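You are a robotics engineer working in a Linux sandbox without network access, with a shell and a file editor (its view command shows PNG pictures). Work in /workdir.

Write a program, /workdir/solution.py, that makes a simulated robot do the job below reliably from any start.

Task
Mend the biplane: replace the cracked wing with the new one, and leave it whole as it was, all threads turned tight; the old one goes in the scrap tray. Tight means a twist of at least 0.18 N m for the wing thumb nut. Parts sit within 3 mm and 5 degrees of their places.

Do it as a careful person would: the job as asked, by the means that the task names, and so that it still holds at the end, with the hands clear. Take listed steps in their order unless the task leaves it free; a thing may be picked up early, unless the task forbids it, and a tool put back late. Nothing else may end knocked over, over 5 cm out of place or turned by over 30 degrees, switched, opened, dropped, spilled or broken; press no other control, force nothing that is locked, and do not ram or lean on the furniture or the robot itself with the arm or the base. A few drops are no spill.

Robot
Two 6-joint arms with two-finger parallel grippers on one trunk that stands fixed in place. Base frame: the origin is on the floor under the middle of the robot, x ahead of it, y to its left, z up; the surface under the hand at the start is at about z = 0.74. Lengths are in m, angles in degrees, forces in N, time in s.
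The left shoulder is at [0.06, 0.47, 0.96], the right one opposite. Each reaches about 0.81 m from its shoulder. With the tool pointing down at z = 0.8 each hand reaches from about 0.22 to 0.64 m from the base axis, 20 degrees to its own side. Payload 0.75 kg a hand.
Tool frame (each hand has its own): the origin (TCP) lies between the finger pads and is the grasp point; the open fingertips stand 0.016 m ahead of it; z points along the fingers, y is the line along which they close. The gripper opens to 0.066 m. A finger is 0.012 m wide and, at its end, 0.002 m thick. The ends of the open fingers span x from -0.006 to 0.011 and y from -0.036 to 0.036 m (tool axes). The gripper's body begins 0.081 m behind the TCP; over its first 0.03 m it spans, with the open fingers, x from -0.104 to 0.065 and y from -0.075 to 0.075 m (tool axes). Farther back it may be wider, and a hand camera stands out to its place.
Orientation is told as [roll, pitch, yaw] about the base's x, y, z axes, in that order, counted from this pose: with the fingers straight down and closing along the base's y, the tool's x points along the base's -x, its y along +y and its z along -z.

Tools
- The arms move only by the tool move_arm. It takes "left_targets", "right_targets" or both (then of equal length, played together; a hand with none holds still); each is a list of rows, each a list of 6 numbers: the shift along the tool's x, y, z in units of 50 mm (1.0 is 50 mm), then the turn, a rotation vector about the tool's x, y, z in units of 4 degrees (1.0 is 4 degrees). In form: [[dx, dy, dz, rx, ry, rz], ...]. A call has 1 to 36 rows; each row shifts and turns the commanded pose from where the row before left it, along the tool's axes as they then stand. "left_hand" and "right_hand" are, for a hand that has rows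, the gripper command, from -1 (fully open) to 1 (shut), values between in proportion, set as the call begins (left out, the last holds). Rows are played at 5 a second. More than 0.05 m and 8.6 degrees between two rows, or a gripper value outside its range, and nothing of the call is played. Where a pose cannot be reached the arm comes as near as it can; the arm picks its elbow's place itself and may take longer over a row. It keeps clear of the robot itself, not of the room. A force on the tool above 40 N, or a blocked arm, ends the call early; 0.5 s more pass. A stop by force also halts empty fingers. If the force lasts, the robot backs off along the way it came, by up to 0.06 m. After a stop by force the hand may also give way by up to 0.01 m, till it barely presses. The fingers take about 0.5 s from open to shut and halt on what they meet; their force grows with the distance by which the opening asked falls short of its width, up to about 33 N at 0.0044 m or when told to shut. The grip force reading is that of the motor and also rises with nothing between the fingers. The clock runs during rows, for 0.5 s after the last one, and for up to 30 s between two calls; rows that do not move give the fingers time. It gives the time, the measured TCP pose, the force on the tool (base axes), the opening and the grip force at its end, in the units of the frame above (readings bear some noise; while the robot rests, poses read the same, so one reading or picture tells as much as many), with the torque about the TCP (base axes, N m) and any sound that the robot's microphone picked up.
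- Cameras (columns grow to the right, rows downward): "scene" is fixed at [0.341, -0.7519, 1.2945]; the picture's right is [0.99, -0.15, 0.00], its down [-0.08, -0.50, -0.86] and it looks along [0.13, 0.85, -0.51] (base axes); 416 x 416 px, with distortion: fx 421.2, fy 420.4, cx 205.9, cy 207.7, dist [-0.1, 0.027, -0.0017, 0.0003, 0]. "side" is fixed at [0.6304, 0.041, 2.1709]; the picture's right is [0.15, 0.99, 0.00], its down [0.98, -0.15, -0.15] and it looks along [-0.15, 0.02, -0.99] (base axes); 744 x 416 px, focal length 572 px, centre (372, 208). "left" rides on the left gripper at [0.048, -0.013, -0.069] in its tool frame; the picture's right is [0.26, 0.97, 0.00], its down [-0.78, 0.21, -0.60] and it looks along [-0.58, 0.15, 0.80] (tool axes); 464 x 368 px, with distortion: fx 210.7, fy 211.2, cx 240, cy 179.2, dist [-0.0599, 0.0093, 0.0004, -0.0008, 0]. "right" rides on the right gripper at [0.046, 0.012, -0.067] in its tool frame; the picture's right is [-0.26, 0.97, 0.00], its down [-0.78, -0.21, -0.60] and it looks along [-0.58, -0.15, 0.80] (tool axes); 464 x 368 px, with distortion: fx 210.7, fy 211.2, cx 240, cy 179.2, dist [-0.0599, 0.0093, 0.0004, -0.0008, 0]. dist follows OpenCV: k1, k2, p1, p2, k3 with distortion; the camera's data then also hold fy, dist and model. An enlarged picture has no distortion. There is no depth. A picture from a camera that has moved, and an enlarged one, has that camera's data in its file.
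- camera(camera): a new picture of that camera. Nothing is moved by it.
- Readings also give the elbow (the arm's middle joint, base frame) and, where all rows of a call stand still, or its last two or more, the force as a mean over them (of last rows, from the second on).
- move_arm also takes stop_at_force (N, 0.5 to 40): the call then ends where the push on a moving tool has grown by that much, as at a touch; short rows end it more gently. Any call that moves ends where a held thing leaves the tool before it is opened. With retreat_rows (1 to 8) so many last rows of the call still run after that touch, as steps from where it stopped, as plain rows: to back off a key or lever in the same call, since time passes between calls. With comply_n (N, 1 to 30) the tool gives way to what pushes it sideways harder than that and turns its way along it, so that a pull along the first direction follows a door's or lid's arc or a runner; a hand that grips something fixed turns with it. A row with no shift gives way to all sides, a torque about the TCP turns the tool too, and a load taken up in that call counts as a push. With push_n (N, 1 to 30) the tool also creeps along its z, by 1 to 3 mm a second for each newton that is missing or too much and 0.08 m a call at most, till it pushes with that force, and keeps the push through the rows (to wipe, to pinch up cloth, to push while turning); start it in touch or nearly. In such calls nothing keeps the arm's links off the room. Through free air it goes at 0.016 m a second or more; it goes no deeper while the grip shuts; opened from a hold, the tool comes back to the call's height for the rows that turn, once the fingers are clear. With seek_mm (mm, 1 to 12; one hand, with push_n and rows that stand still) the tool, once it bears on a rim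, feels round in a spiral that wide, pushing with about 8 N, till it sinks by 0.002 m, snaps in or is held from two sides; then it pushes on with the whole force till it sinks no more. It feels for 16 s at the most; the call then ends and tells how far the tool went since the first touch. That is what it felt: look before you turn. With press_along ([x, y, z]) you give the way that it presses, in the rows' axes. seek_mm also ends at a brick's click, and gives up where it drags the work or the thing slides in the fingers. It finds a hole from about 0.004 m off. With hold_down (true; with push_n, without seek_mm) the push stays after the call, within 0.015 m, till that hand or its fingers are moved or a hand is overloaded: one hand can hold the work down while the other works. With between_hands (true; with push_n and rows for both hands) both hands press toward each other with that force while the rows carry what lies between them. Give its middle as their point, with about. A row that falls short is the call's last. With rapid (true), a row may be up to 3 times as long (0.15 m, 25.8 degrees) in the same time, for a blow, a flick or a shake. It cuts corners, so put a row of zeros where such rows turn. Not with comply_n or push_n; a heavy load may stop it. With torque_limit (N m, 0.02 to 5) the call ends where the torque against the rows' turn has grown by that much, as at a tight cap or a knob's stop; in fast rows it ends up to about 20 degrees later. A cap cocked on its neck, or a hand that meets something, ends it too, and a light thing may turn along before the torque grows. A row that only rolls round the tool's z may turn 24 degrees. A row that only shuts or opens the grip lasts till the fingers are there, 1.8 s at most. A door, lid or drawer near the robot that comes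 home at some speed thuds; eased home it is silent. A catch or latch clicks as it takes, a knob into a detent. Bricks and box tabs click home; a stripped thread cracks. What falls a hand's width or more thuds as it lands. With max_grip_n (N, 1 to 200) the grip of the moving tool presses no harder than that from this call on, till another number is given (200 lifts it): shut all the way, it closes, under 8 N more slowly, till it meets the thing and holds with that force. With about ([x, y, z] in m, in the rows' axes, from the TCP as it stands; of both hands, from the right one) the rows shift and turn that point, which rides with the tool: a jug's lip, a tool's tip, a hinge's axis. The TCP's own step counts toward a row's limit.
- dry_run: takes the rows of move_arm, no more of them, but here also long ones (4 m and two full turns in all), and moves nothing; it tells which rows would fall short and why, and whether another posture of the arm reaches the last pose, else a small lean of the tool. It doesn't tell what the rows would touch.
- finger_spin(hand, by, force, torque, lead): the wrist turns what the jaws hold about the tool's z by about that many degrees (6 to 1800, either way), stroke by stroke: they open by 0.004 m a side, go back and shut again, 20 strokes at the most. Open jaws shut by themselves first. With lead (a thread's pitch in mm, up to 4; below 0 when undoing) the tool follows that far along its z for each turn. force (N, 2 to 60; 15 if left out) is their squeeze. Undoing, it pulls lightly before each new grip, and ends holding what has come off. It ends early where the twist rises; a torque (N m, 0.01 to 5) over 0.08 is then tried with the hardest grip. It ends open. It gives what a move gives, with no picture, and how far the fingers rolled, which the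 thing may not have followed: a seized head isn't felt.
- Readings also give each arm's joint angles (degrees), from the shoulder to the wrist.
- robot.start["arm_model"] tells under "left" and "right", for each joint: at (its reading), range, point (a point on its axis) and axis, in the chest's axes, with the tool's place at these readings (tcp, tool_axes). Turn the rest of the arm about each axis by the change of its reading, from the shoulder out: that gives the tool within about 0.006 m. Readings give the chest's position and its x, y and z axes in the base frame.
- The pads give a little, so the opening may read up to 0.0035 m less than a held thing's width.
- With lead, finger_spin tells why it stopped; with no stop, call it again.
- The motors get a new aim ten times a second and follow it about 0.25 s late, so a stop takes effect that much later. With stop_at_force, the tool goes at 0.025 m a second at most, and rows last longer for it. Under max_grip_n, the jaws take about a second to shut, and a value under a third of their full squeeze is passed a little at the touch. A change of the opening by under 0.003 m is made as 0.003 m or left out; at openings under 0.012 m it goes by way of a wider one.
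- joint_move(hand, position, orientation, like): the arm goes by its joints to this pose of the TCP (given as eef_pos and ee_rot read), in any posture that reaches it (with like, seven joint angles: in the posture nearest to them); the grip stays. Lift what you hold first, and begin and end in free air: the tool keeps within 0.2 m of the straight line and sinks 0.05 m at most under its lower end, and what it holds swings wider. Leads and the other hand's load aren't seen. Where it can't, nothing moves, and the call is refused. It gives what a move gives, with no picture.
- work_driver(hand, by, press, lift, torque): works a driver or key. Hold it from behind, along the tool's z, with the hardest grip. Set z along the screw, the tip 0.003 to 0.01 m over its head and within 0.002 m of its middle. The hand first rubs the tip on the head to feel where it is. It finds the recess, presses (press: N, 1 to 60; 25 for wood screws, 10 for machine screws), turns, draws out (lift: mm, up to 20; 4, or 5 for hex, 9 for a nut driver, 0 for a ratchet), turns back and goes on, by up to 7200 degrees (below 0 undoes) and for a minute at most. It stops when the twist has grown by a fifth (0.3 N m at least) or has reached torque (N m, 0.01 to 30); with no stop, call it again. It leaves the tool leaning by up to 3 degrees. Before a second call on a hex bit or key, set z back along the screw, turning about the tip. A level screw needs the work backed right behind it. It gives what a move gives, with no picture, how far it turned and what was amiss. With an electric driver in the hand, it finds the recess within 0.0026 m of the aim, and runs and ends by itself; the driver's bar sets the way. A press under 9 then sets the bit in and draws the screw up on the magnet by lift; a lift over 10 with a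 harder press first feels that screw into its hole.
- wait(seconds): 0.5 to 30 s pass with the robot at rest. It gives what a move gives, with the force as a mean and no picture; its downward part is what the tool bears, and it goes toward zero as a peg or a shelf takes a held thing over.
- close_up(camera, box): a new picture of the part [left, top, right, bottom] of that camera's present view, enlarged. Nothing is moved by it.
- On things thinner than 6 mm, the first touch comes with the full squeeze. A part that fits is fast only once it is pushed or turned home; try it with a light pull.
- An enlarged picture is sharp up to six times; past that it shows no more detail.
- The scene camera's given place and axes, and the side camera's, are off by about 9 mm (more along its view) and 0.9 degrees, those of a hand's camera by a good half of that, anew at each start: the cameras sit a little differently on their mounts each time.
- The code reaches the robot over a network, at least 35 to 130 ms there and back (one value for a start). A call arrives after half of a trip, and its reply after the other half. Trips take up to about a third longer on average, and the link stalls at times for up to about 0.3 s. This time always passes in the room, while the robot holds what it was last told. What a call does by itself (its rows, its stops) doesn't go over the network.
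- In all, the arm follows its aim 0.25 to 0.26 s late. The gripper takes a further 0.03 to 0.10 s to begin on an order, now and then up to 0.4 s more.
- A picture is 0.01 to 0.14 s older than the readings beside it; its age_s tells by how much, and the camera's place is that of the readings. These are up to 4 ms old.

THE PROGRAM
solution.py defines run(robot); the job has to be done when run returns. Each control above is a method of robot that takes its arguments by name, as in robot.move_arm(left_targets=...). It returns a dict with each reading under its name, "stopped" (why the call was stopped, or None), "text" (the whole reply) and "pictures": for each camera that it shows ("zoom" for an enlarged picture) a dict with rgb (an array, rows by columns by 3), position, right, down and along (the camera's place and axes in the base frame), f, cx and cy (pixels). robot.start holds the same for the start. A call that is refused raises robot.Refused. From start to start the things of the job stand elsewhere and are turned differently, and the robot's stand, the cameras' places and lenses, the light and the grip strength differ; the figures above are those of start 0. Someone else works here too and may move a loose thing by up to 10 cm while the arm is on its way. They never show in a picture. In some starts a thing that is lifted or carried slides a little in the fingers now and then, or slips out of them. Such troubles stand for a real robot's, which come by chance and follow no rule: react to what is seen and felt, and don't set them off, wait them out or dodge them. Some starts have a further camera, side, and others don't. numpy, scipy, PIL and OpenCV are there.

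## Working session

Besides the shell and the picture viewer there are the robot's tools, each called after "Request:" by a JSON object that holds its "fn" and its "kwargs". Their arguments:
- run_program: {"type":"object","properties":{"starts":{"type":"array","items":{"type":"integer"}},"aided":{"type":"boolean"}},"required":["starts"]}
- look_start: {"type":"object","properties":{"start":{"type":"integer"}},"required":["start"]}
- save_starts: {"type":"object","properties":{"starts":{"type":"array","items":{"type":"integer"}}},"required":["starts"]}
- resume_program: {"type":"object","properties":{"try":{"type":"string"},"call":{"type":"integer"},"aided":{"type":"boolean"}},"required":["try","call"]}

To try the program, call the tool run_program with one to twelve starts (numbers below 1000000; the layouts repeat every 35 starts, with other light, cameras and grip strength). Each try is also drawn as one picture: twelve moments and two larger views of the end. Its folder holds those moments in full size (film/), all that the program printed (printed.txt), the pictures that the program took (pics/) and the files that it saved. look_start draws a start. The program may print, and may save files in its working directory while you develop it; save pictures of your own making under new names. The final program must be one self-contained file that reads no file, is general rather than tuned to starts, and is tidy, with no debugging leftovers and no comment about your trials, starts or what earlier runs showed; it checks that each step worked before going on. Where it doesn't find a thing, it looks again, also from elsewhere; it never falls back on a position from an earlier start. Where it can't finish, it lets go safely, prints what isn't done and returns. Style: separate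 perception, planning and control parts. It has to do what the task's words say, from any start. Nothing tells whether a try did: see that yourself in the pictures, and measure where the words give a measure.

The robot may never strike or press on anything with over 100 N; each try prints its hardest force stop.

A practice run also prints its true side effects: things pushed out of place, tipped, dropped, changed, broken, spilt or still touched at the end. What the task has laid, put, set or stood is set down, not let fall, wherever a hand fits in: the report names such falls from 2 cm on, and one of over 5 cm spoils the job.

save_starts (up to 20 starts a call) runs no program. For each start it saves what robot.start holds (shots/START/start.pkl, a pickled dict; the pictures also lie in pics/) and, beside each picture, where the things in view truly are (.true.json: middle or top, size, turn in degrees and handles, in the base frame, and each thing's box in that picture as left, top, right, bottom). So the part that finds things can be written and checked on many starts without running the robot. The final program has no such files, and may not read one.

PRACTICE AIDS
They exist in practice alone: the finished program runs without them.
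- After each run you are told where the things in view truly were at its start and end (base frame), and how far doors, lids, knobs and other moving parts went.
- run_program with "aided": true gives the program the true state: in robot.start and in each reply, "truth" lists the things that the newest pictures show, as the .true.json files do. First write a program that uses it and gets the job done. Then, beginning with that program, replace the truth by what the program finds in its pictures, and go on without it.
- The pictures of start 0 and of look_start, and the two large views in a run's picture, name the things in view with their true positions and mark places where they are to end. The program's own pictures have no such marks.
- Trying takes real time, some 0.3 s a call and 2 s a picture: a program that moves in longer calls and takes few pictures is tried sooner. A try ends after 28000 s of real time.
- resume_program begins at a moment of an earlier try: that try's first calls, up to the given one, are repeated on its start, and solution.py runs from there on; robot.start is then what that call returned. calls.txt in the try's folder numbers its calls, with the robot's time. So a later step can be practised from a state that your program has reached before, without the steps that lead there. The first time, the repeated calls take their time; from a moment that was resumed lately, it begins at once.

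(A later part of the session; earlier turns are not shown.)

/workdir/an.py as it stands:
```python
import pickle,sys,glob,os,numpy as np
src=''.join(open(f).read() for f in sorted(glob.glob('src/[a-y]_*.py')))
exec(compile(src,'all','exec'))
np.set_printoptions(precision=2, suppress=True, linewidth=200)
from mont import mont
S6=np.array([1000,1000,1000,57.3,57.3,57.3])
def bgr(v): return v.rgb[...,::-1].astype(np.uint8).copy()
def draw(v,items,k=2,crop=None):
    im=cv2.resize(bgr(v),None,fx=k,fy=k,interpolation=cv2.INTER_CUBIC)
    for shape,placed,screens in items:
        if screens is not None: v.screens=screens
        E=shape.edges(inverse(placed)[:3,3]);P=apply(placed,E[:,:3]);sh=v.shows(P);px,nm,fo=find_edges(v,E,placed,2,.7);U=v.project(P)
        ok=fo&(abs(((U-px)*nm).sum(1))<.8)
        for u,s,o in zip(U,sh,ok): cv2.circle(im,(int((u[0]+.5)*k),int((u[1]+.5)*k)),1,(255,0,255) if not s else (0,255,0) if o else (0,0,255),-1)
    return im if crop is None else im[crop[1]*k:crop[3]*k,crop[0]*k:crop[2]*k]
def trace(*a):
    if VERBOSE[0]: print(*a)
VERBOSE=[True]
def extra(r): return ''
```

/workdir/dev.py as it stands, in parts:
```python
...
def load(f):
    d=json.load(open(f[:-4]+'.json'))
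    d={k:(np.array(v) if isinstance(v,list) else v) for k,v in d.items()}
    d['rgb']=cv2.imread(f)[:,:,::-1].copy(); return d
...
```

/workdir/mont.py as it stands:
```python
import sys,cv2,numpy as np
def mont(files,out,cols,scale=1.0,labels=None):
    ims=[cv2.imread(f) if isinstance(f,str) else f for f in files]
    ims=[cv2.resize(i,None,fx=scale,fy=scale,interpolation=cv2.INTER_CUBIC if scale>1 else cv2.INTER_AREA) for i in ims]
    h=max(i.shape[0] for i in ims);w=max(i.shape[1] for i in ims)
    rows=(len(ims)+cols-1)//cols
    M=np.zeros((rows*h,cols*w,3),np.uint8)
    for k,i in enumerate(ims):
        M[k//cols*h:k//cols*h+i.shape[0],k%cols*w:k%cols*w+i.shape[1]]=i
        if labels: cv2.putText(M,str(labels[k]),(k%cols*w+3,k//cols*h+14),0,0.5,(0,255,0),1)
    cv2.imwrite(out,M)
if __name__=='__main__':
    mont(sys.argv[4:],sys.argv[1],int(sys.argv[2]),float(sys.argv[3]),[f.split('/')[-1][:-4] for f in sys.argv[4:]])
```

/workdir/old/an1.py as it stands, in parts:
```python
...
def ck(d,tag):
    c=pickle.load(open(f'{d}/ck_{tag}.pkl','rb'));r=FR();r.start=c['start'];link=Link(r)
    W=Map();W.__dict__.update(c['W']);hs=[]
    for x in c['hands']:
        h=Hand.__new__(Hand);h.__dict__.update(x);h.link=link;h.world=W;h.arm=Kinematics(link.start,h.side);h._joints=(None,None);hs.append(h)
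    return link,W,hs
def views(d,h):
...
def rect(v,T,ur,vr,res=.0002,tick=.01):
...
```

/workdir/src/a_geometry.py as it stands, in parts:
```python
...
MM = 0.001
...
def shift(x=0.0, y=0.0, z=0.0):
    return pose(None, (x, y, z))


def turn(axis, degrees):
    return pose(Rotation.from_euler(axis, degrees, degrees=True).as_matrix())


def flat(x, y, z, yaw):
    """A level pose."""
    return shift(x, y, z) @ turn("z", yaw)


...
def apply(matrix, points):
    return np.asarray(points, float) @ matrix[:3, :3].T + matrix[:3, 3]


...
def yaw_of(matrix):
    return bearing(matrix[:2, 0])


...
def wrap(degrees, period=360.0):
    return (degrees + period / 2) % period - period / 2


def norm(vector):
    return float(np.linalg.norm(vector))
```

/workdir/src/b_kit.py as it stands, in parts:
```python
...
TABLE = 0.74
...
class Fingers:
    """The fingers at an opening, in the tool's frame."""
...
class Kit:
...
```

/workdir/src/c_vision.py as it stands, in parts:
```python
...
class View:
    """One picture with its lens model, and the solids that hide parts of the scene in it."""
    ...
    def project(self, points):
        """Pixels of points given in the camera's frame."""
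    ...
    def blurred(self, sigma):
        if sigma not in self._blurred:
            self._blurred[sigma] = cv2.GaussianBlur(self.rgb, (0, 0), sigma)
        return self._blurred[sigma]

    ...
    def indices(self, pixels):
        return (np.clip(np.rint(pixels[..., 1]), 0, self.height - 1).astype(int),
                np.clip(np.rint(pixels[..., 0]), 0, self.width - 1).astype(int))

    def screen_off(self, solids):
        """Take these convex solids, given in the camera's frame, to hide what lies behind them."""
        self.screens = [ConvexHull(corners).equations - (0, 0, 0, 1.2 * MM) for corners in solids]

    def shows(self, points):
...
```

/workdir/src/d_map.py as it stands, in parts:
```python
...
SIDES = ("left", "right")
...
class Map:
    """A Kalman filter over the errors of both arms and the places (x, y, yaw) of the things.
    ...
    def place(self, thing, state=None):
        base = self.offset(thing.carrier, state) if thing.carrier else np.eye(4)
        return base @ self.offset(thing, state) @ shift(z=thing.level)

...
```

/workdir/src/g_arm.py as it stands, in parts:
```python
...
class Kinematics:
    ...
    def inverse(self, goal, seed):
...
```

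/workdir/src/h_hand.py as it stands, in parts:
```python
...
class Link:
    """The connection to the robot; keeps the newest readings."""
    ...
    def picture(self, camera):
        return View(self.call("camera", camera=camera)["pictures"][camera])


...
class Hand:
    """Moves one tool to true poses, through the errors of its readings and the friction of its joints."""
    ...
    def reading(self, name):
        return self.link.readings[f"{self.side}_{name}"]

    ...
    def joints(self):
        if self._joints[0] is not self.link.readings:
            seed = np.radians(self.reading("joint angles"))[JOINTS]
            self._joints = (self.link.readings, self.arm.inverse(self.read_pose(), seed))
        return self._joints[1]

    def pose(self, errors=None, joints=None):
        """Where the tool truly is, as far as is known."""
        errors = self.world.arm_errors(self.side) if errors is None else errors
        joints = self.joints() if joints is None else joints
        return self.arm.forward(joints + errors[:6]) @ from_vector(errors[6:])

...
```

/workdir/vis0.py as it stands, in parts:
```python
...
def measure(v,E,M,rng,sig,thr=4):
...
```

Request:
{"fn": "run_program", "kwargs": {"starts": [35,36,37,38,39,40,41,42,43,44,45,46], "aided": true}}

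```text
start 35: the program ran to its end; ended at 32 s after 25 calls; force stops 0; side effects: none; picture: runs/017_start35/film.png
truly, at the start (base frame, m): biplane fuselage middle [0.451, 0.126, 0.799], turned 140.0 degrees; new wing middle [0.472, 0.361, 0.757], turned -72.0 degrees; red cabin block middle [0.473, 0.152, 0.822], turned 140.0 degrees; upper wing middle [0.473, 0.152, 0.822], turned 140.0 degrees; wing thumb nut middle [0.473, 0.152, 0.852], turned 140.0 degrees; cracked wing middle [0.473, 0.152, 0.801], turned 140.0 degrees; scrap tray top [0.55, -0.2, 0.744], turned -90.0 degrees; scrap tray middle [0.55, -0.2, 0.751], turned -90.0 degrees
truly, at the end (base frame, m): biplane fuselage middle [0.451, 0.126, 0.799], turned 140.0 degrees; new wing middle [0.472, 0.361, 0.757], turned -72.0 degrees; red cabin block middle [0.473, 0.152, 0.822], turned 140.0 degrees; upper wing middle [0.473, 0.152, 0.822], turned 140.0 degrees; wing thumb nut middle [0.473, 0.152, 0.852], turned 140.0 degrees; cracked wing middle [0.473, 0.152, 0.801], turned 140.0 degrees; scrap tray top [0.55, -0.2, 0.744], turned -90.0 degrees; wing rest middle [0.472, 0.361, 0.747], turned -72.0 degrees; leaflet middle [0.776, 0.101, 0.873], turned -82.0 degrees

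start 36: the program ran to its end; ended at 33 s after 25 calls; force stops 0; side effects: none; picture: runs/017_start36/film.png
truly, at the start (base frame, m): biplane fuselage middle [0.45, 0.014, 0.799], turned -114.0 degrees; new wing middle [0.412, 0.241, 0.757], turned -116.0 degrees; red cabin block middle [0.419, 0.027, 0.822], turned -114.0 degrees; upper wing middle [0.419, 0.027, 0.822], turned -114.0 degrees; wing thumb nut middle [0.419, 0.027, 0.852], turned -114.0 degrees; cracked wing middle [0.419, 0.027, 0.801], turned -114.0 degrees; scrap tray top [0.5, -0.3, 0.744], turned -90.0 degrees; wing rest middle [0.412, 0.241, 0.747], turned -116.0 degrees; leaflet middle [0.737, 0.112, 0.873], turned -77.0 degrees; scrap tray middle [0.5, -0.3, 0.751], turned -90.0 degrees
truly, at the end (base frame, m): biplane fuselage middle [0.45, 0.014, 0.799], turned -114.0 degrees; new wing middle [0.412, 0.241, 0.757], turned -116.0 degrees; red cabin block middle [0.419, 0.027, 0.822], turned -114.0 degrees; upper wing middle [0.419, 0.027, 0.822], turned -114.0 degrees; wing thumb nut middle [0.419, 0.027, 0.852], turned -114.0 degrees; cracked wing middle [0.419, 0.027, 0.801], turned -114.0 degrees; scrap tray top [0.5, -0.3, 0.744], turned -90.0 degrees; wing rest middle [0.412, 0.241, 0.747], turned -116.0 degrees; leaflet middle [0.737, 0.112, 0.873], turned -77.0 degrees; scrap tray middle [0.5, -0.3, 0.751], turned -90.0 degrees

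start 37: the program ran to its end; ended at 33 s after 25 calls; force stops 0; side effects: none; picture: runs/017_start37/film.png
truly, at the start (base frame, m): biplane fuselage middle [0.396, -0.002, 0.799], turned -131.0 degrees; new wing middle [0.482, 0.268, 0.757], turned -83.0 degrees; red cabin block middle [0.371, 0.02, 0.822], turned -131.0 degrees; upper wing middle [0.371, 0.02, 0.822], turned -131.0 degrees; wing thumb nut middle [0.371, 0.02, 0.852], turned -131.0 degrees; cracked wing middle [0.371, 0.02, 0.801], turned -131.0 degrees; scrap tray top [0.5, -0.35, 0.744], turned -90.0 degrees; scrap tray middle [0.5, -0.35, 0.751], turned -90.0 degrees; wing rest middle [0.482, 0.268, 0.747], turned -83.0 degrees; leaflet middle [0.748, -0.031, 0.873], turned -80.0 degrees
truly, at the end (base frame, m): biplane fuselage middle [0.396, -0.002, 0.799], turned -131.0 degrees; new wing middle [0.482, 0.268, 0.757], turned -83.0 degrees; red cabin block middle [0.371, 0.02, 0.822], turned -131.0 degrees; upper wing middle [0.371, 0.02, 0.822], turned -131.0 degrees; wing thumb nut middle [0.371, 0.02, 0.852], turned -131.0 degrees; cracked wing middle [0.371, 0.02, 0.801], turned -131.0 degrees; scrap tray top [0.5, -0.35, 0.744], turned -90.0 degrees; wing rest middle [0.482, 0.268, 0.747], turned -83.0 degrees; leaflet middle [0.748, -0.031, 0.873], turned -80.0 degrees; scrap tray middle [0.5, -0.35, 0.751], turned -90.0 degrees

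start 38: the program ran to its end; ended at 33 s after 25 calls; force stops 0; side effects: none; picture: runs/017_start38/film.png
truly, at the start (base frame, m): biplane fuselage middle [0.539, 0.145, 0.799], turned 128.0 degrees; new wing middle [0.588, 0.382, 0.757], turned -88.0 degrees; red cabin block middle [0.566, 0.166, 0.822], turned 128.0 degrees; upper wing middle [0.566, 0.166, 0.822], turned 128.0 degrees; wing thumb nut middle [0.566, 0.166, 0.852], turned 128.0 degrees; cracked wing middle [0.566, 0.166, 0.801], turned 128.0 degrees; scrap tray top [0.55, -0.2, 0.744], turned -90.0 degrees; wing rest middle [0.588, 0.382, 0.747], turned -88.0 degrees
truly, at the end (base frame, m): biplane fuselage middle [0.539, 0.145, 0.799], turned 128.0 degrees; new wing middle [0.588, 0.382, 0.757], turned -88.0 degrees; red cabin block middle [0.566, 0.166, 0.822], turned 128.0 degrees; upper wing middle [0.566, 0.166, 0.822], turned 128.0 degrees; wing thumb nut middle [0.566, 0.166, 0.852], turned 128.0 degrees; cracked wing middle [0.566, 0.166, 0.801], turned 128.0 degrees; scrap tray top [0.55, -0.2, 0.744], turned -90.0 degrees; wing rest middle [0.588, 0.382, 0.747], turned -88.0 degrees; leaflet middle [0.822, 0.09, 0.873], turned -96.0 degrees

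start 39: the program ran to its end; ended at 33 s after 25 calls; force stops 0; side effects: none; picture: runs/017_start39/film.png
truly, at the start (base frame, m): biplane fuselage middle [0.385, 0.092, 0.799], turned -166.0 degrees; new wing middle [0.424, 0.362, 0.757], turned -79.0 degrees; red cabin block middle [0.377, 0.125, 0.822], turned -166.0 degrees; upper wing middle [0.377, 0.125, 0.822], turned -166.0 degrees; wing thumb nut middle [0.377, 0.125, 0.852], turned -166.0 degrees; cracked wing middle [0.377, 0.125, 0.801], turned -166.0 degrees; scrap tray top [0.5, -0.25, 0.744], turned -90.0 degrees; scrap tray middle [0.5, -0.25, 0.751], turned -90.0 degrees; wing rest middle [0.424, 0.362, 0.747], turned -79.0 degrees
truly, at the end (base frame, m): biplane fuselage middle [0.385, 0.092, 0.799], turned -166.0 degrees; new wing middle [0.424, 0.362, 0.757], turned -79.0 degrees; red cabin block middle [0.377, 0.125, 0.822], turned -166.0 degrees; upper wing middle [0.377, 0.125, 0.822], turned -166.0 degrees; wing thumb nut middle [0.377, 0.125, 0.852], turned -166.0 degrees; cracked wing middle [0.377, 0.125, 0.801], turned -166.0 degrees; scrap tray top [0.5, -0.25, 0.744], turned -90.0 degrees; wing rest middle [0.424, 0.362, 0.747], turned -79.0 degrees; leaflet middle [0.696, 0.006, 0.873], turned -96.0 degrees

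start 40: the program ran to its end; ended at 33 s after 25 calls; force stops 0; side effects: none; picture: runs/017_start40/film.png
truly, at the start (base frame, m): biplane fuselage middle [0.404, -0.004, 0.799], turned 175.0 degrees; new wing middle [0.638, 0.277, 0.757], turned -61.0 degrees; red cabin block middle [0.407, 0.03, 0.822], turned 175.0 degrees; upper wing middle [0.407, 0.03, 0.822], turned 175.0 degrees; wing thumb nut middle [0.407, 0.03, 0.852], turned 175.0 degrees; cracked wing middle [0.407, 0.03, 0.801], turned 175.0 degrees; scrap tray top [0.55, -0.3, 0.744], turned -90.0 degrees; scrap tray middle [0.55, -0.3, 0.751], turned -90.0 degrees
truly, at the end (base frame, m): biplane fuselage middle [0.404, -0.004, 0.799], turned 175.0 degrees; new wing middle [0.638, 0.277, 0.757], turned -61.0 degrees; red cabin block middle [0.407, 0.03, 0.822], turned 175.0 degrees; upper wing middle [0.407, 0.03, 0.822], turned 175.0 degrees; wing thumb nut middle [0.407, 0.03, 0.852], turned 175.0 degrees; cracked wing middle [0.407, 0.03, 0.801], turned 175.0 degrees; scrap tray top [0.55, -0.3, 0.744], turned -90.0 degrees; wing rest middle [0.638, 0.277, 0.747], turned -61.0 degrees; leaflet middle [0.801, -0.079, 0.873], turned -102.0 degrees

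start 41: the program ran to its end; ended at 32 s after 25 calls; force stops 0; side effects: none; picture: runs/017_start41/film.png
truly, at the start (base frame, m): biplane fuselage middle [0.458, 0.135, 0.799], turned 166.0 degrees; new wing middle [0.477, 0.364, 0.757], turned -90.0 degrees; red cabin block middle [0.466, 0.167, 0.822], turned 166.0 degrees; upper wing middle [0.466, 0.167, 0.822], turned 166.0 degrees; wing thumb nut middle [0.466, 0.167, 0.852], turned 166.0 degrees; cracked wing middle [0.466, 0.167, 0.801], turned 166.0 degrees; scrap tray top [0.5, -0.2, 0.744], turned -90.0 degrees; scrap tray middle [0.5, -0.2, 0.751], turned -90.0 degrees; wing rest middle [0.477, 0.364, 0.747], turned -90.0 degrees; leaflet middle [0.743, 0.019, 0.873], turned -87.0 degrees
truly, at the end (base frame, m): biplane fuselage middle [0.458, 0.135, 0.799], turned 166.0 degrees; new wing middle [0.477, 0.364, 0.757], turned -90.0 degrees; red cabin block middle [0.466, 0.167, 0.822], turned 166.0 degrees; upper wing middle [0.466, 0.167, 0.822], turned 166.0 degrees; wing thumb nut middle [0.466, 0.167, 0.852], turned 166.0 degrees; cracked wing middle [0.466, 0.167, 0.801], turned 166.0 degrees; scrap tray top [0.5, -0.2, 0.744], turned -90.0 degrees; wing rest middle [0.477, 0.364, 0.747], turned -90.0 degrees; leaflet middle [0.743, 0.019, 0.873], turned -87.0 degrees

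start 42: the program ran to its end; ended at 34 s after 25 calls; force stops 0; side effects: none; picture: runs/017_start42/film.png
truly, at the start (base frame, m): biplane fuselage middle [0.374, 0.206, 0.799], turned -178.0 degrees; new wing middle [0.606, 0.336, 0.757], turned -69.0 degrees; red cabin block middle [0.373, 0.24, 0.822], turned -178.0 degrees; upper wing middle [0.373, 0.24, 0.822], turned -178.0 degrees; wing thumb nut middle [0.373, 0.24, 0.852], turned -178.0 degrees; cracked wing middle [0.373, 0.24, 0.801], turned -178.0 degrees; scrap tray top [0.5, -0.2, 0.744], turned -90.0 degrees; wing rest middle [0.606, 0.336, 0.747], turned -69.0 degrees; scrap tray middle [0.5, -0.2, 0.751], turned -90.0 degrees
truly, at the end (base frame, m): biplane fuselage middle [0.374, 0.206, 0.799], turned -178.0 degrees; new wing middle [0.606, 0.336, 0.757], turned -69.0 degrees; red cabin block middle [0.373, 0.24, 0.822], turned -178.0 degrees; upper wing middle [0.373, 0.24, 0.822], turned -178.0 degrees; wing thumb nut middle [0.373, 0.24, 0.852], turned -178.0 degrees; cracked wing middle [0.373, 0.24, 0.801], turned -178.0 degrees; scrap tray top [0.5, -0.2, 0.744], turned -90.0 degrees; wing rest middle [0.606, 0.336, 0.747], turned -69.0 degrees; leaflet middle [0.722, -0.035, 0.873], turned -76.0 degrees

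start 43: the program ran to its end; ended at 34 s after 25 calls; force stops 0; side effects: none; picture: runs/017_start43/film.png
truly, at the start (base frame, m): biplane fuselage middle [0.374, 0.123, 0.799], turned -160.0 degrees; new wing middle [0.477, 0.371, 0.757], turned -61.0 degrees; red cabin block middle [0.362, 0.155, 0.822], turned -160.0 degrees; upper wing middle [0.362, 0.155, 0.822], turned -160.0 degrees; wing thumb nut middle [0.362, 0.155, 0.852], turned -160.0 degrees; cracked wing middle [0.362, 0.155, 0.801], turned -160.0 degrees; scrap tray top [0.5, -0.15, 0.744], turned -90.0 degrees; scrap tray middle [0.5, -0.15, 0.751], turned -90.0 degrees; wing rest middle [0.477, 0.371, 0.747], turned -61.0 degrees; leaflet middle [0.688, 0.255, 0.873], turned -98.0 degrees
truly, at the end (base frame, m): biplane fuselage middle [0.374, 0.123, 0.799], turned -160.0 degrees; new wing middle [0.477, 0.371, 0.757], turned -61.0 degrees; red cabin block middle [0.362, 0.155, 0.822], turned -160.0 degrees; upper wing middle [0.362, 0.155, 0.822], turned -160.0 degrees; wing thumb nut middle [0.362, 0.155, 0.852], turned -160.0 degrees; cracked wing middle [0.362, 0.155, 0.801], turned -160.0 degrees; scrap tray top [0.5, -0.15, 0.744], turned -90.0 degrees; wing rest middle [0.477, 0.371, 0.747], turned -61.0 degrees; leaflet middle [0.688, 0.255, 0.873], turned -98.0 degrees

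start 44: the program ran to its end; ended at 35 s after 25 calls; force stops 0; side effects: none; picture: runs/017_start44/film.png
truly, at the start (base frame, m): biplane fuselage middle [0.491, 0.063, 0.799], turned 179.0 degrees; new wing middle [0.524, 0.29, 0.757], turned -110.0 degrees; red cabin block middle [0.491, 0.097, 0.822], turned 179.0 degrees; upper wing middle [0.491, 0.097, 0.822], turned 179.0 degrees; wing thumb nut middle [0.491, 0.097, 0.852], turned 179.0 degrees; cracked wing middle [0.491, 0.097, 0.801], turned 179.0 degrees; scrap tray top [0.5, -0.25, 0.744], turned -90.0 degrees; scrap tray middle [0.5, -0.25, 0.751], turned -90.0 degrees
truly, at the end (base frame, m): biplane fuselage middle [0.491, 0.063, 0.799], turned 179.0 degrees; new wing middle [0.524, 0.29, 0.757], turned -110.0 degrees; red cabin block middle [0.491, 0.097, 0.822], turned 179.0 degrees; upper wing middle [0.491, 0.097, 0.822], turned 179.0 degrees; wing thumb nut middle [0.491, 0.097, 0.852], turned 179.0 degrees; cracked wing middle [0.491, 0.097, 0.801], turned 179.0 degrees; scrap tray top [0.5, -0.25, 0.744], turned -90.0 degrees; wing rest middle [0.524, 0.29, 0.747], turned -110.0 degrees; leaflet middle [0.793, -0.026, 0.873], turned -91.0 degrees

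start 45: the program ran to its end; ended at 33 s after 25 calls; force stops 0; side effects: none; picture: runs/017_start45/film.png
truly, at the start (base frame, m): biplane fuselage middle [0.369, 0.072, 0.799], turned -178.0 degrees; new wing middle [0.471, 0.311, 0.757], turned -118.0 degrees; red cabin block middle [0.368, 0.106, 0.822], turned -178.0 degrees; upper wing middle [0.368, 0.106, 0.822], turned -178.0 degrees; wing thumb nut middle [0.368, 0.106, 0.852], turned -178.0 degrees; cracked wing middle [0.368, 0.106, 0.801], turned -178.0 degrees; scrap tray top [0.5, -0.25, 0.744], turned -90.0 degrees; scrap tray middle [0.5, -0.25, 0.751], turned -90.0 degrees
truly, at the end (base frame, m): biplane fuselage middle [0.369, 0.072, 0.799], turned -178.0 degrees; new wing middle [0.471, 0.311, 0.757], turned -118.0 degrees; red cabin block middle [0.368, 0.106, 0.822], turned -178.0 degrees; upper wing middle [0.368, 0.106, 0.822], turned -178.0 degrees; wing thumb nut middle [0.368, 0.106, 0.852], turned -178.0 degrees; cracked wing middle [0.368, 0.106, 0.801], turned -178.0 degrees; scrap tray top [0.5, -0.25, 0.744], turned -90.0 degrees; wing rest middle [0.471, 0.311, 0.747], turned -118.0 degrees; leaflet middle [0.765, -0.002, 0.873], turned -84.0 degrees

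start 46: the program ran to its end; ended at 32 s after 25 calls; force stops 0; side effects: none; picture: runs/017_start46/film.png
truly, at the start (base frame, m): biplane fuselage middle [0.472, 0.117, 0.799], turned 127.0 degrees; new wing middle [0.363, 0.363, 0.757], turned -55.0 degrees; red cabin block middle [0.499, 0.137, 0.822], turned 127.0 degrees; upper wing middle [0.499, 0.137, 0.822], turned 127.0 degrees; wing thumb nut middle [0.499, 0.137, 0.852], turned 127.0 degrees; cracked wing middle [0.499, 0.137, 0.801], turned 127.0 degrees; scrap tray top [0.45, -0.15, 0.744], turned -90.0 degrees; scrap tray middle [0.45, -0.15, 0.751], turned -90.0 degrees; wing rest middle [0.363, 0.363, 0.747], turned -55.0 degrees
truly, at the end (base frame, m): biplane fuselage middle [0.472, 0.117, 0.799], turned 127.0 degrees; new wing middle [0.363, 0.363, 0.757], turned -55.0 degrees; red cabin block middle [0.499, 0.137, 0.822], turned 127.0 degrees; upper wing middle [0.499, 0.137, 0.822], turned 127.0 degrees; wing thumb nut middle [0.499, 0.137, 0.852], turned 127.0 degrees; cracked wing middle [0.499, 0.137, 0.801], turned 127.0 degrees; scrap tray top [0.45, -0.15, 0.744], turned -90.0 degrees; wing rest middle [0.363, 0.363, 0.747], turned -55.0 degrees; leaflet middle [0.748, 0.121, 0.873], turned -91.0 degrees
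```

```bash
cd /workdir && cat >> an.py <<'E'
class FR: pass
def loadrun(d):
    st,L=pickle.load(open(glob.glob(f'runs/{d}')[0]+'/log.pkl','rb')); r=FR(); r.start=st
    T={}
    for x in [st]+[l[3] for l in L]:
        for t in x.get('truth') or []:
            if 'centre' in t: T.setdefault(t['name'],t)
    return Link(r),L,T
def tpose(t): return flat(t['centre'][0], t['centre'][1], t['foot_top_z'][1], t['yaw'])
def pics(L): return [(n,k['camera'],View(r['pictures'][k['camera']]),rd) for n,name,k,r,rd in L if name=='camera']
E
cat > t13.py <<'E'
from an import *
ims=[]
for s in (36,39,43):
    link,L,T=loadrun(f'017_start{s}')
    P=pics(L);ims+=[bgr(v) for n,c,v,rd in P if c!='scene'][:8]
mont(ims,'tmp/m.png',8,.5)
E
python3 t13.py; cut -c1-150 runs/017_start36/out.txt; grep -l Trace runs/017*/out.txt; grep CUT runs/017*/out.txt
```

```text
1 move right [ 268.2 -107.  1072.8] [-0.  -0.  -0.1  0.   0.  -0. ] [0.5, 0.1, -2.4]
2 move right [ 300. -300. 1080.] [ 2.7  1.7 -2.2 -0.7  0.6  0.1] [-0.3, -0.7, -0.3]
4 move right [ 330. -300. 1080.] [ 2.4   0.   -2.5  -0.93  0.2  -0.28] [1.0, 1.6, 1.3]
6 move right [ 300. -500. 1080.] [ 0.4  0.2  3.  -0.7 -0.4  0.2] [-0.6, 0.1, -3.5]
8 move left [ 373.7  185.1 1050. ] [-0.6  0.4  2.8  0.  -0.  -0. ] [2.7, -2.6, -1.2]
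9 move left [ 280.  100. 1080.] [ 0.1  1.1 -1.5  0.1  0.5  0.2] [3.9, -6.4, 4.8]
11 move left [ 310.  100. 1080.] [ 1.1   0.6  -0.9  -0.09  0.1   0.26] [0.9, -2.7, 0.4]
13 move left [ 310.  480. 1080.] [ 3.1  -0.5  -0.8   0.74  0.7   0.  ] [-3.0, -0.7, -2.6]
15 move left [ 280.  480. 1080.] [ 0.4 -0.6  0.8  0.6  0.  -0.2] [3.2, -0.3, 0.3]
18 move left [ 393.82   58.08 1050.  ] [ 0.72  0.28 -5.5  -0.16  0.62  0.  ] [-4.1, 3.6, -0.2]
19 move left [419.  27. 950.] [-1.6   1.3  -0.1  -0.33  0.25 -0.3 ] [7.5, -8.1, 1.8]
21 move left [419.  27. 920.] [-1.2   1.    0.5  -0.18  0.26 -0.2 ] [6.8, -7.6, 0.6]
23 move left [412. 241. 930.] [-1.2  -0.1  -2.7   0.44  0.68 -0.  ] [1.4, -1.7, -1.1]
24 move left [424.27 266.17 860.  ] [-0.02  1.17 -1.2   0.13  0.27  0.2 ] [4.3, -2.5, -0.8]
```

View /workdir/tmp/m.png

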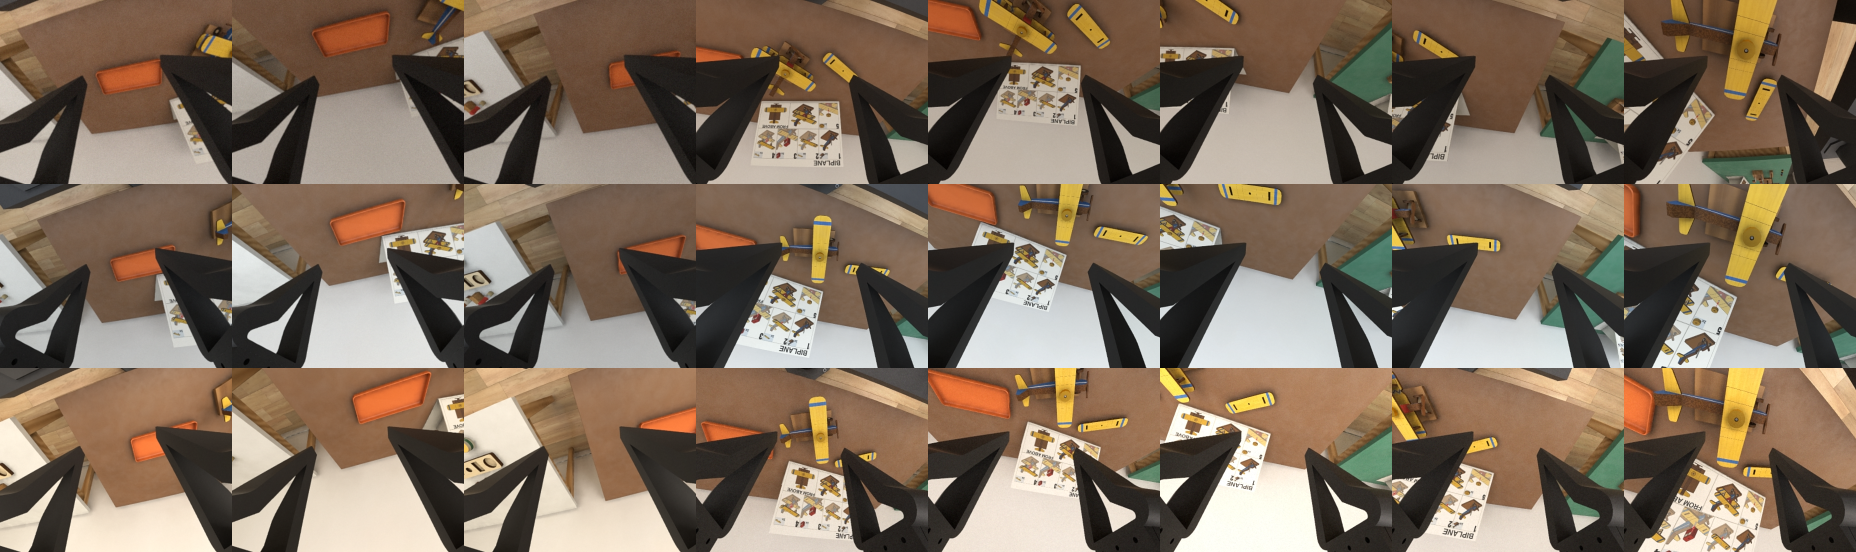

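```bash
cd /workdir && cat > t18.py <<'E'
from an import *
def hs(c):
    c=np.asarray(c,float);r,g,b=c[...,0],c[...,1],c[...,2]
    return (g-b)/np.maximum(r-b,1),(r-b)/np.maximum(r,1),r
ims=[]
for s in range(35,47):
    link,L,T=loadrun(f'017_start{s}');P=pics(L)
    o=f'{s}'
    for k in (1,3,5):
        v=P[k][2];h,sa,r=hs(v.blurred(1.0))
        m=(sa>.2)&(sa<.62)&(r>60)&(h<.45)&(h>0);y=(sa>.55)&(h>.55)&(r>100);og=(sa>.66)&(h<.45)&(h>.1)&(r>120)
        q=lambda a,m:np.percentile(a[m],[5,50,95]).round(2) if m.sum()>50 else ''
        if k==1:o+=f' R table h{q(h,m)} s{q(sa,m)} or h{q(h,og)} s{q(sa,og)}\n  '
        if k==3:o+=f' L table h{q(h,m)} s{q(sa,m)} r{q(r,m)} ye h{q(h,y)} s{q(sa,y)}'
    print(o)
    if s in(36,39,43,45):
        v=P[6][2];h,sa,r=hs(v.blurred(1.0))
        ims+=[bgr(v),cv2.applyColorMap((h.clip(0,1)*255).astype(np.uint8),cv2.COLORMAP_JET),cv2.applyColorMap((sa.clip(0,1)*255).astype(np.uint8),cv2.COLORMAP_JET)]
mont(ims,'tmp/m.png',6,.65)
E
python3 t18.py
```

```text
35 R table h[0.41 0.43 0.45] s[0.44 0.49 0.52] or h[0.3  0.33 0.34] s[0.72 0.78 0.82]
   L table h[0.42 0.44 0.45] s[0.45 0.49 0.52] r[102.02 130.27 136.97] ye h[0.58 0.68 0.72] s[0.59 0.73 0.79]
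36 R table h[0.37 0.4  0.43] s[0.44 0.48 0.52] or h[0.29 0.31 0.33] s[0.72 0.77 0.8 ]
   L table h[0.39 0.4  0.42] s[0.42 0.46 0.5 ] r[ 91.03 118.77 127.55] ye h[0.59 0.67 0.7 ] s[0.61 0.72 0.78]
37 R table h[0.41 0.43 0.44] s[0.45 0.48 0.51] or h[0.3  0.32 0.33] s[0.71 0.76 0.79]
   L table h[0.41 0.43 0.44] s[0.39 0.45 0.48] r[106.42 128.97 137.74] ye h[0.61 0.71 0.74] s[0.6  0.71 0.77]
38 R table h[0.42 0.44 0.45] s[0.48 0.51 0.53] or h[0.31 0.34 0.37] s[0.71 0.77 0.81]
   L table h[0.43 0.44 0.45] s[0.45 0.48 0.51] r[111.09 134.05 140.82] ye h[0.59 0.67 0.72] s[0.59 0.72 0.79]
39 R table h[0.4  0.43 0.44] s[0.34 0.38 0.41] or h[0.3  0.32 0.33] s[0.69 0.72 0.76]
   L table h[0.4  0.43 0.45] s[0.28 0.34 0.38] r[ 97.45 122.07 134.72] ye h[0.69 0.76 0.77] s[0.57 0.65 0.71]
40 R table h[0.4  0.42 0.43] s[0.43 0.47 0.49] or h[0.3  0.32 0.33] s[0.72 0.76 0.8 ]
   L table h[0.38 0.41 0.43] s[0.36 0.41 0.46] r[ 99.07 135.63 149.38] ye h[0.61 0.72 0.73] s[0.58 0.69 0.74]
41 R table h[0.38 0.41 0.43] s[0.43 0.48 0.51] or h[0.29 0.32 0.33] s[0.7  0.76 0.8 ]
   L table h[0.39 0.41 0.42] s[0.39 0.43 0.47] r[100.84 134.37 149.62] ye h[0.59 0.69 0.72] s[0.58 0.69 0.76]
42 R table h[0.4  0.43 0.45] s[0.41 0.44 0.48] or h[0.3  0.33 0.34] s[0.69 0.75 0.78]
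   L table h[0.39 0.42 0.44] s[0.39 0.43 0.48] r[100.91 132.32 142.87] ye h[0.6  0.7  0.73] s[0.59 0.7  0.76]
43 R table h[0.41 0.43 0.44] s[0.46 0.49 0.51] or h[0.3  0.33 0.34] s[0.7  0.76 0.8 ]
   L table h[0.39 0.42 0.44] s[0.4  0.45 0.5 ] r[102.03 138.8  153.14] ye h[0.6  0.7  0.73] s[0.59 0.68 0.75]
44 R table h[0.39 0.42 0.44] s[0.4  0.45 0.48] or h[0.29 0.32 0.33] s[0.7  0.75 0.8 ]
   L table h[0.38 0.41 0.44] s[0.33 0.37 0.42] r[ 91.37 118.39 126.69] ye h[0.63 0.73 0.74] s[0.57 0.68 0.74]
45 R table h[0.4  0.43 0.44] s[0.47 0.49 0.52] or h[0.3  0.32 0.33] s[0.73 0.78 0.8 ]
   L table h[0.41 0.43 0.44] s[0.44 0.48 0.51] r[ 87.73 110.77 124.  ] ye h[0.6  0.69 0.71] s[0.61 0.73 0.78]
46 R table h[0.38 0.4  0.44] s[0.26 0.51 0.55] or h[0.28 0.3  0.31] s[0.72 0.77 0.82]
   L table h[0.39 0.42 0.44] s[0.41 0.47 0.51] r[ 80.05 111.68 130.45] ye h[0.59 0.67 0.7 ] s[0.6  0.72 0.78]
```

View /workdir/tmp/m.png

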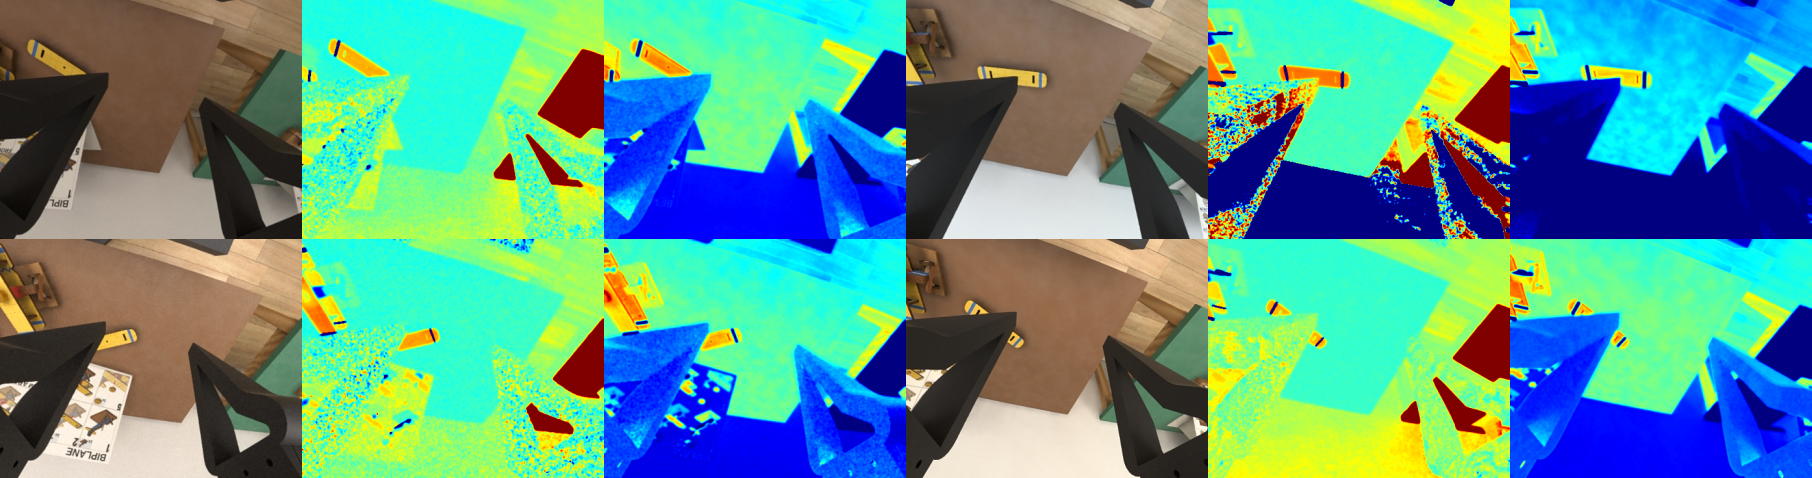

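```bash
cd /workdir && cat > src/e_chart.py <<'E'
# =============================================================================
# Perception: the table from above, by colour
# =============================================================================

CELL = 4 * MM
CELLS = np.stack(np.meshgrid(np.arange(0.10, 0.92, CELL), np.arange(-0.80, 0.88, CELL), indexing="ij"), -1)
UNSEEN, OTHER, BARE, PALE = 0, 1, 2, 3
PAINTS = {"yellow": 4, "red": 5, "orange": 6}


def classify(view):
    """Sort the pixels by their colour, taking that of the table in the same picture as the measure."""
    red, green, blue = np.moveaxis(view.blurred(0.7), -1, 0)
    hue, saturation = (green - blue) / np.maximum(red - blue, 1), (red - blue) / np.maximum(red, 1)
    brown = (red > 60) & (hue > 0.3) & (hue < 0.5) & (saturation > 0.25) & (saturation < 0.62)
    labels = np.full(red.shape, OTHER, np.uint8)
    if brown.sum() < 500:
        return labels
    hue, saturation, light = hue - np.median(hue[brown]), saturation - np.median(saturation[brown]), red / np.median(red[brown])
    labels[(abs(hue) < 0.055) & (abs(saturation) < 0.12) & (light > 0.55) & (light < 1.4)] = BARE
    labels[(saturation < -0.2) & (light > 0.85)] = PALE
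    vivid = (saturation > 0.12) & (light > 0.6)
    labels[vivid & (hue > 0.15)] = PAINTS["yellow"]
    labels[vivid & (hue < -0.22)] = PAINTS["red"]
    labels[vivid & (hue >= -0.22) & (hue < -0.03) & (saturation > 0.18)] = PAINTS["orange"]
    return labels


def stencil(polygon, yaw, margin=0.0):
    """A polygon, turned and widened, as a kernel of cells about its origin."""
    half = int((np.linalg.norm(polygon, axis=1).max() + 0.03) / CELL)
    corners = polygon @ turn("z", yaw)[:2, :2].T / CELL + half
    fine = np.zeros((4 * (2 * half + 1),) * 2, np.uint8)
    corners = np.rint(4 * corners[:, ::-1] + 1.5).astype(np.int32)
    cv2.fillPoly(fine, [corners], 1)
    if margin:
        cv2.polylines(fine, [corners], True, 1, int(8 * margin / CELL))
    return cv2.resize(fine.astype(np.float32), None, fx=0.25, fy=0.25, interpolation=cv2.INTER_AREA)


class Snapshot:
    """A picture from a hand's camera, with the posture in which it was taken."""

    def __init__(self, hand):
        self.hand, self.joints, self.view = hand, hand.joints(), hand.link.picture(hand.side)
        self.fingers = [apply(inverse(hand.mount), solid) for solid in Fingers(hand.reading("width")).solids]
        self.load = []
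        if hand.load:
            self.load = [apply(inverse(hand.mount) @ hand.load_pose, solid) for solid in hand.load.shape.solids]
        self._labels = None

    def camera(self):
        return self.hand.pose(joints=self.joints) @ self.hand.mount

    def chart(self, z):
        """The colour that shows at each cell of a level plane."""
        if self._labels is None:
            self._labels = classify(self.view)
        points = apply(inverse(self.camera()), np.dstack([CELLS, np.full(CELLS.shape[:2], z)]))
        self.view.screen_off(self.fingers + self.load)
        shown = self.view.shows(points) & (np.linalg.norm(points, axis=-1) < 2.8 * (self.camera()[2, 3] - z))
        return np.where(shown, self._labels[self.view.indices(self.view.project(points))], UNSEEN)

    def candidates(self, thing, count=3):
        """Places at which the thing's patch of paint stands out from its surroundings, with their scores."""
        shape = thing.shape
        labels = self.chart(thing.level + shape.patch_height)
        painted = labels == PAINTS[shape.paint]
        inside = np.where(painted, 1.0, np.where(labels == UNSEEN, 0.0, -0.6)).astype(np.float32)
        around = np.select([painted | (labels == PALE), labels == BARE, labels == OTHER], [-1.0, 1.0, 0.5]).astype(np.float32)
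        scores = []
        yaws = np.arange(0.0, shape.symmetry, 6.0)
        for yaw in yaws:
            body = stencil(shape.patch, yaw)
            ring = stencil(shape.patch, yaw, 12 * MM) - stencil(shape.patch, yaw, 3 * MM)
            fill = cv2.filter2D(inside, -1, body / body.sum(), borderType=cv2.BORDER_CONSTANT)
            frame = cv2.filter2D(around, -1, ring / ring.sum(), borderType=cv2.BORDER_CONSTANT)
            scores.append(np.where(fill > 0.25, fill + frame, 0.0))
        best, best_yaw = np.max(scores, 0), yaws[np.argmax(scores, 0)]
        found = []
        while len(found) < count and best.max() > 0.6:
            cell = np.unravel_index(np.argmax(best), best.shape)
            found.append((float(best[cell]), flat(*CELLS[cell], thing.level, best_yaw[cell])))
            best[np.linalg.norm(CELLS - CELLS[cell], axis=-1) < 0.05] = 0
        return found


def table_heights(snapshots):
    """A rough height above the table for each cell: none where it was seen bare, much where something pale stands."""
    charts = np.array([snapshot.chart(TABLE) for snapshot in snapshots])
    speck = np.ones((3, 3), np.uint8)
    bare = np.any([cv2.morphologyEx((chart == BARE).astype(np.uint8), cv2.MORPH_OPEN, speck) for chart in charts], 0)
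    bare = cv2.morphologyEx(bare.astype(np.uint8), cv2.MORPH_CLOSE, speck) > 0
    pale = cv2.morphologyEx(((charts == PALE).any(0) & ~bare).astype(np.uint8), cv2.MORPH_OPEN, np.ones((5, 5), np.uint8))
    return np.where(pale > 0, 0.3, np.where(bare, 0.0, 0.03)).astype(np.float32)


E
cat >> an.py <<'E'
def snap(h,v,rd):
    h.link.readings=rd;h.link.picture=lambda c:v;return Snapshot(h)
E
cat > t19.py <<'E'
from an import *
import time
VERBOSE[0]=False;ims=[]
for s in range(35,47):
    link,L,T=loadrun(f'017_start{s}');K=Kit();W=Map([K.plane,K.tray]+K.parts);H={x:Hand(link,W,x) for x in SIDES}
    S=[snap(H[c],v,rd) for n,c,v,rd in pics(L) if c!='scene'];t0=time.time();o=f'{s}'
    for th,nm,ss in((K.upper_wing,'upper wing',S[3:7]),(K.new_wing,'new wing',S[3:7]),(K.tray,'scrap tray',S[:3])):
        C=sorted(sum((x.candidates(th) for x in ss),[]),key=lambda c:-c[0]);P=tpose(T[nm])
        o+=f' | {nm}:'+' '.join(f"{sc:.2f}({norm(p[:2,3]-P[:2,3])*1000:.0f},{wrap(yaw_of(p)-yaw_of(P),180):.0f})" for sc,p in C[:3])
    print(o,round(time.time()-t0,1))
    Hh=table_heights(S[:7]);im=np.zeros(Hh.shape+(3,),np.uint8);im[Hh==0]=(80,110,150);im[Hh>.1]=255
    ims.append(im[::-1,::-1])
mont(ims,'tmp/m.png',4)
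E
python3 t19.py
```

```text
35 | upper wing:1.26(251,-32) 1.20(202,-32) 1.05(21,4) | new wing:1.41(44,6) 1.39(35,6) 1.24(28,6) | scrap tray:0.99(31,0) 0.92(83,0) 0.88(56,-66) 6.4
36 | upper wing:1.12(3,0) 1.00(218,6) 0.99(165,0) | new wing:1.66(12,2) 1.34(17,2) 1.19(48,2) | scrap tray:1.72(8,-6) 1.50(14,0) 1.18(53,-6) 6.6
37 | upper wing:1.27(23,-1) 1.02(167,41) 0.89(121,41) | new wing:1.61(31,-1) 1.44(52,-1) 1.26(4,-1) | scrap tray:1.88(16,0) 1.76(16,0) 1.30(56,0) 6.8
38 | upper wing:0.90(230,-38) 0.87(31,-8) 0.85(26,-8) | new wing:1.01(19,4) 0.98(19,4) 0.94(16,-8) | scrap tray:1.81(29,0) 1.29(48,0) 1.23(69,0) 6.8
39 | upper wing:1.58(8,-2) 1.30(19,-2) 1.28(176,82) | new wing:1.42(45,-5) 1.26(13,1) 1.18(22,-5) | scrap tray:1.15(10,0) 0.96(11,6) 0.91(63,6) 7.1
40 | upper wing:1.16(19,-1) 1.15(18,-1) 1.03(216,-55) | new wing:1.44(45,1) 1.36(42,1) 1.04(59,1) | scrap tray:1.88(30,-6) 1.68(26,-6) 1.30(62,-6) 6.9
41 | upper wing:1.20(172,-76) 1.15(104,-82) 1.00(6,-4) | new wing:1.57(15,0) 1.27(19,0) 1.11(61,-6) | scrap tray:1.72(26,0) 1.22(28,6) 1.22(72,0) 6.8
42 | upper wing:1.08(9,4) 1.04(4,4) 0.96(159,-68) | new wing:1.17(4,3) 0.96(22,-3) 0.95(24,3) | scrap tray:1.42(11,0) 0.99(45,0) 0.95(61,0) 7.0
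43 | upper wing:1.49(11,-2) 1.21(13,-2) 1.05(53,-2) | new wing:1.51(17,1) 1.48(19,1) 1.29(47,1) | scrap tray:1.38(13,0) 0.90(61,6) 0.88(48,-6) 6.6
44 | upper wing:1.34(27,7) 1.33(28,7) 1.25(251,79) | new wing:1.59(40,8) 1.31(39,8) 1.12(57,8) | scrap tray:1.74(8,0) 1.38(8,0) 1.25(55,0) 6.6
45 | upper wing:1.66(4,-2) 1.20(56,-2) 1.20(52,-2) | new wing:1.52(12,-2) 1.47(13,-2) 1.30(50,-2) | scrap tray:1.52(20,0) 1.28(38,0) 1.03(36,0) 6.7
46 | upper wing:1.12(217,-7) 0.95(248,-7) 0.90(41,-7) | new wing:1.59(13,1) 1.39(8,1) 1.38(11,1) | scrap tray:1.34(10,0) 1.21(10,0) 1.03(42,-6) 6.5
```

View /workdir/tmp/m.png

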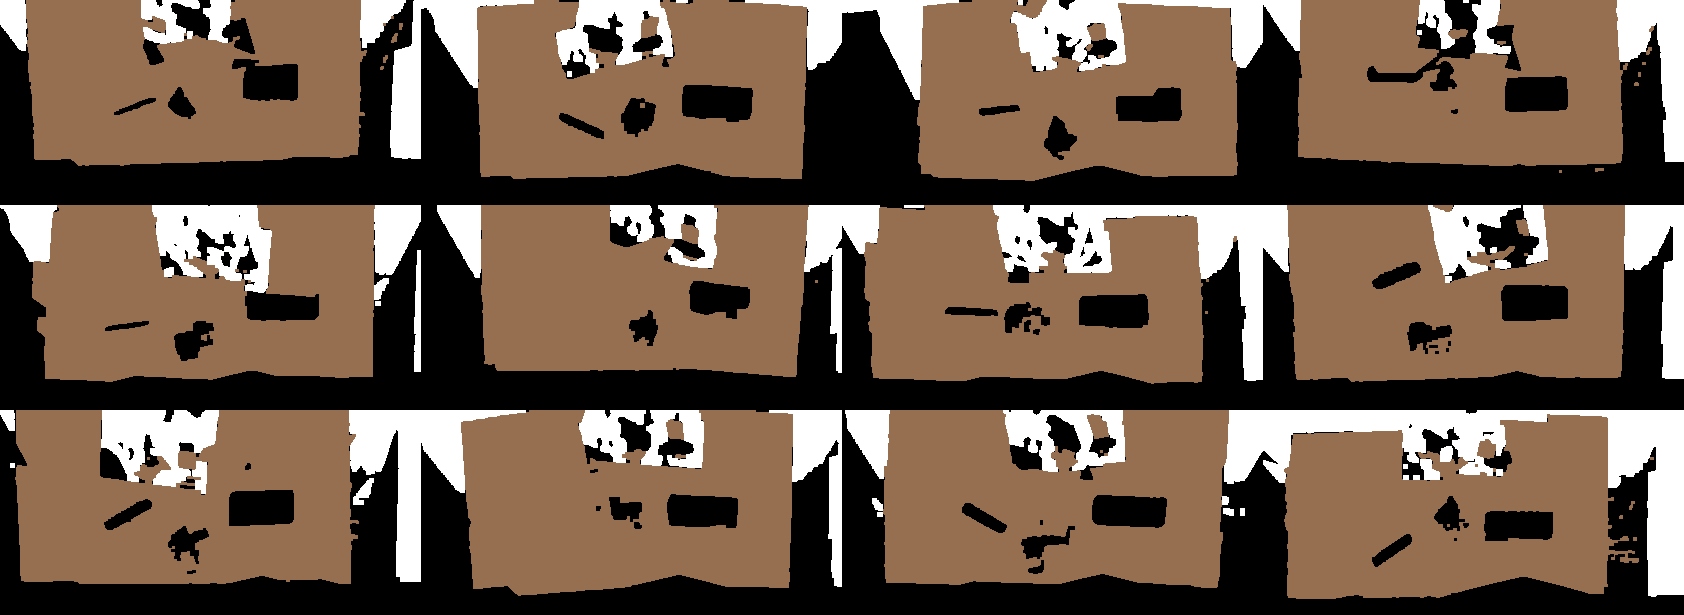

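```bash
cd /workdir && cat > t13.py <<'E'
exec(open('old/an1.py').read())
d='runs/016_start0';link,W,(h,R)=ck(d,'a');V=views(d,h)
P=W.place('plane',0)@turn('z',1)@shift(.001,-.0005,0)
ims=[rect(V[n],inverse(V[n].cam)@P@shift(z=.752),(-.08,.08),(-.09,.14),res=.0004) for n in (172,184,188,192)]
cv2.imwrite('tmp/m.png',np.hstack(ims))
E
python3 t13.py
```

```text
(no output)
```

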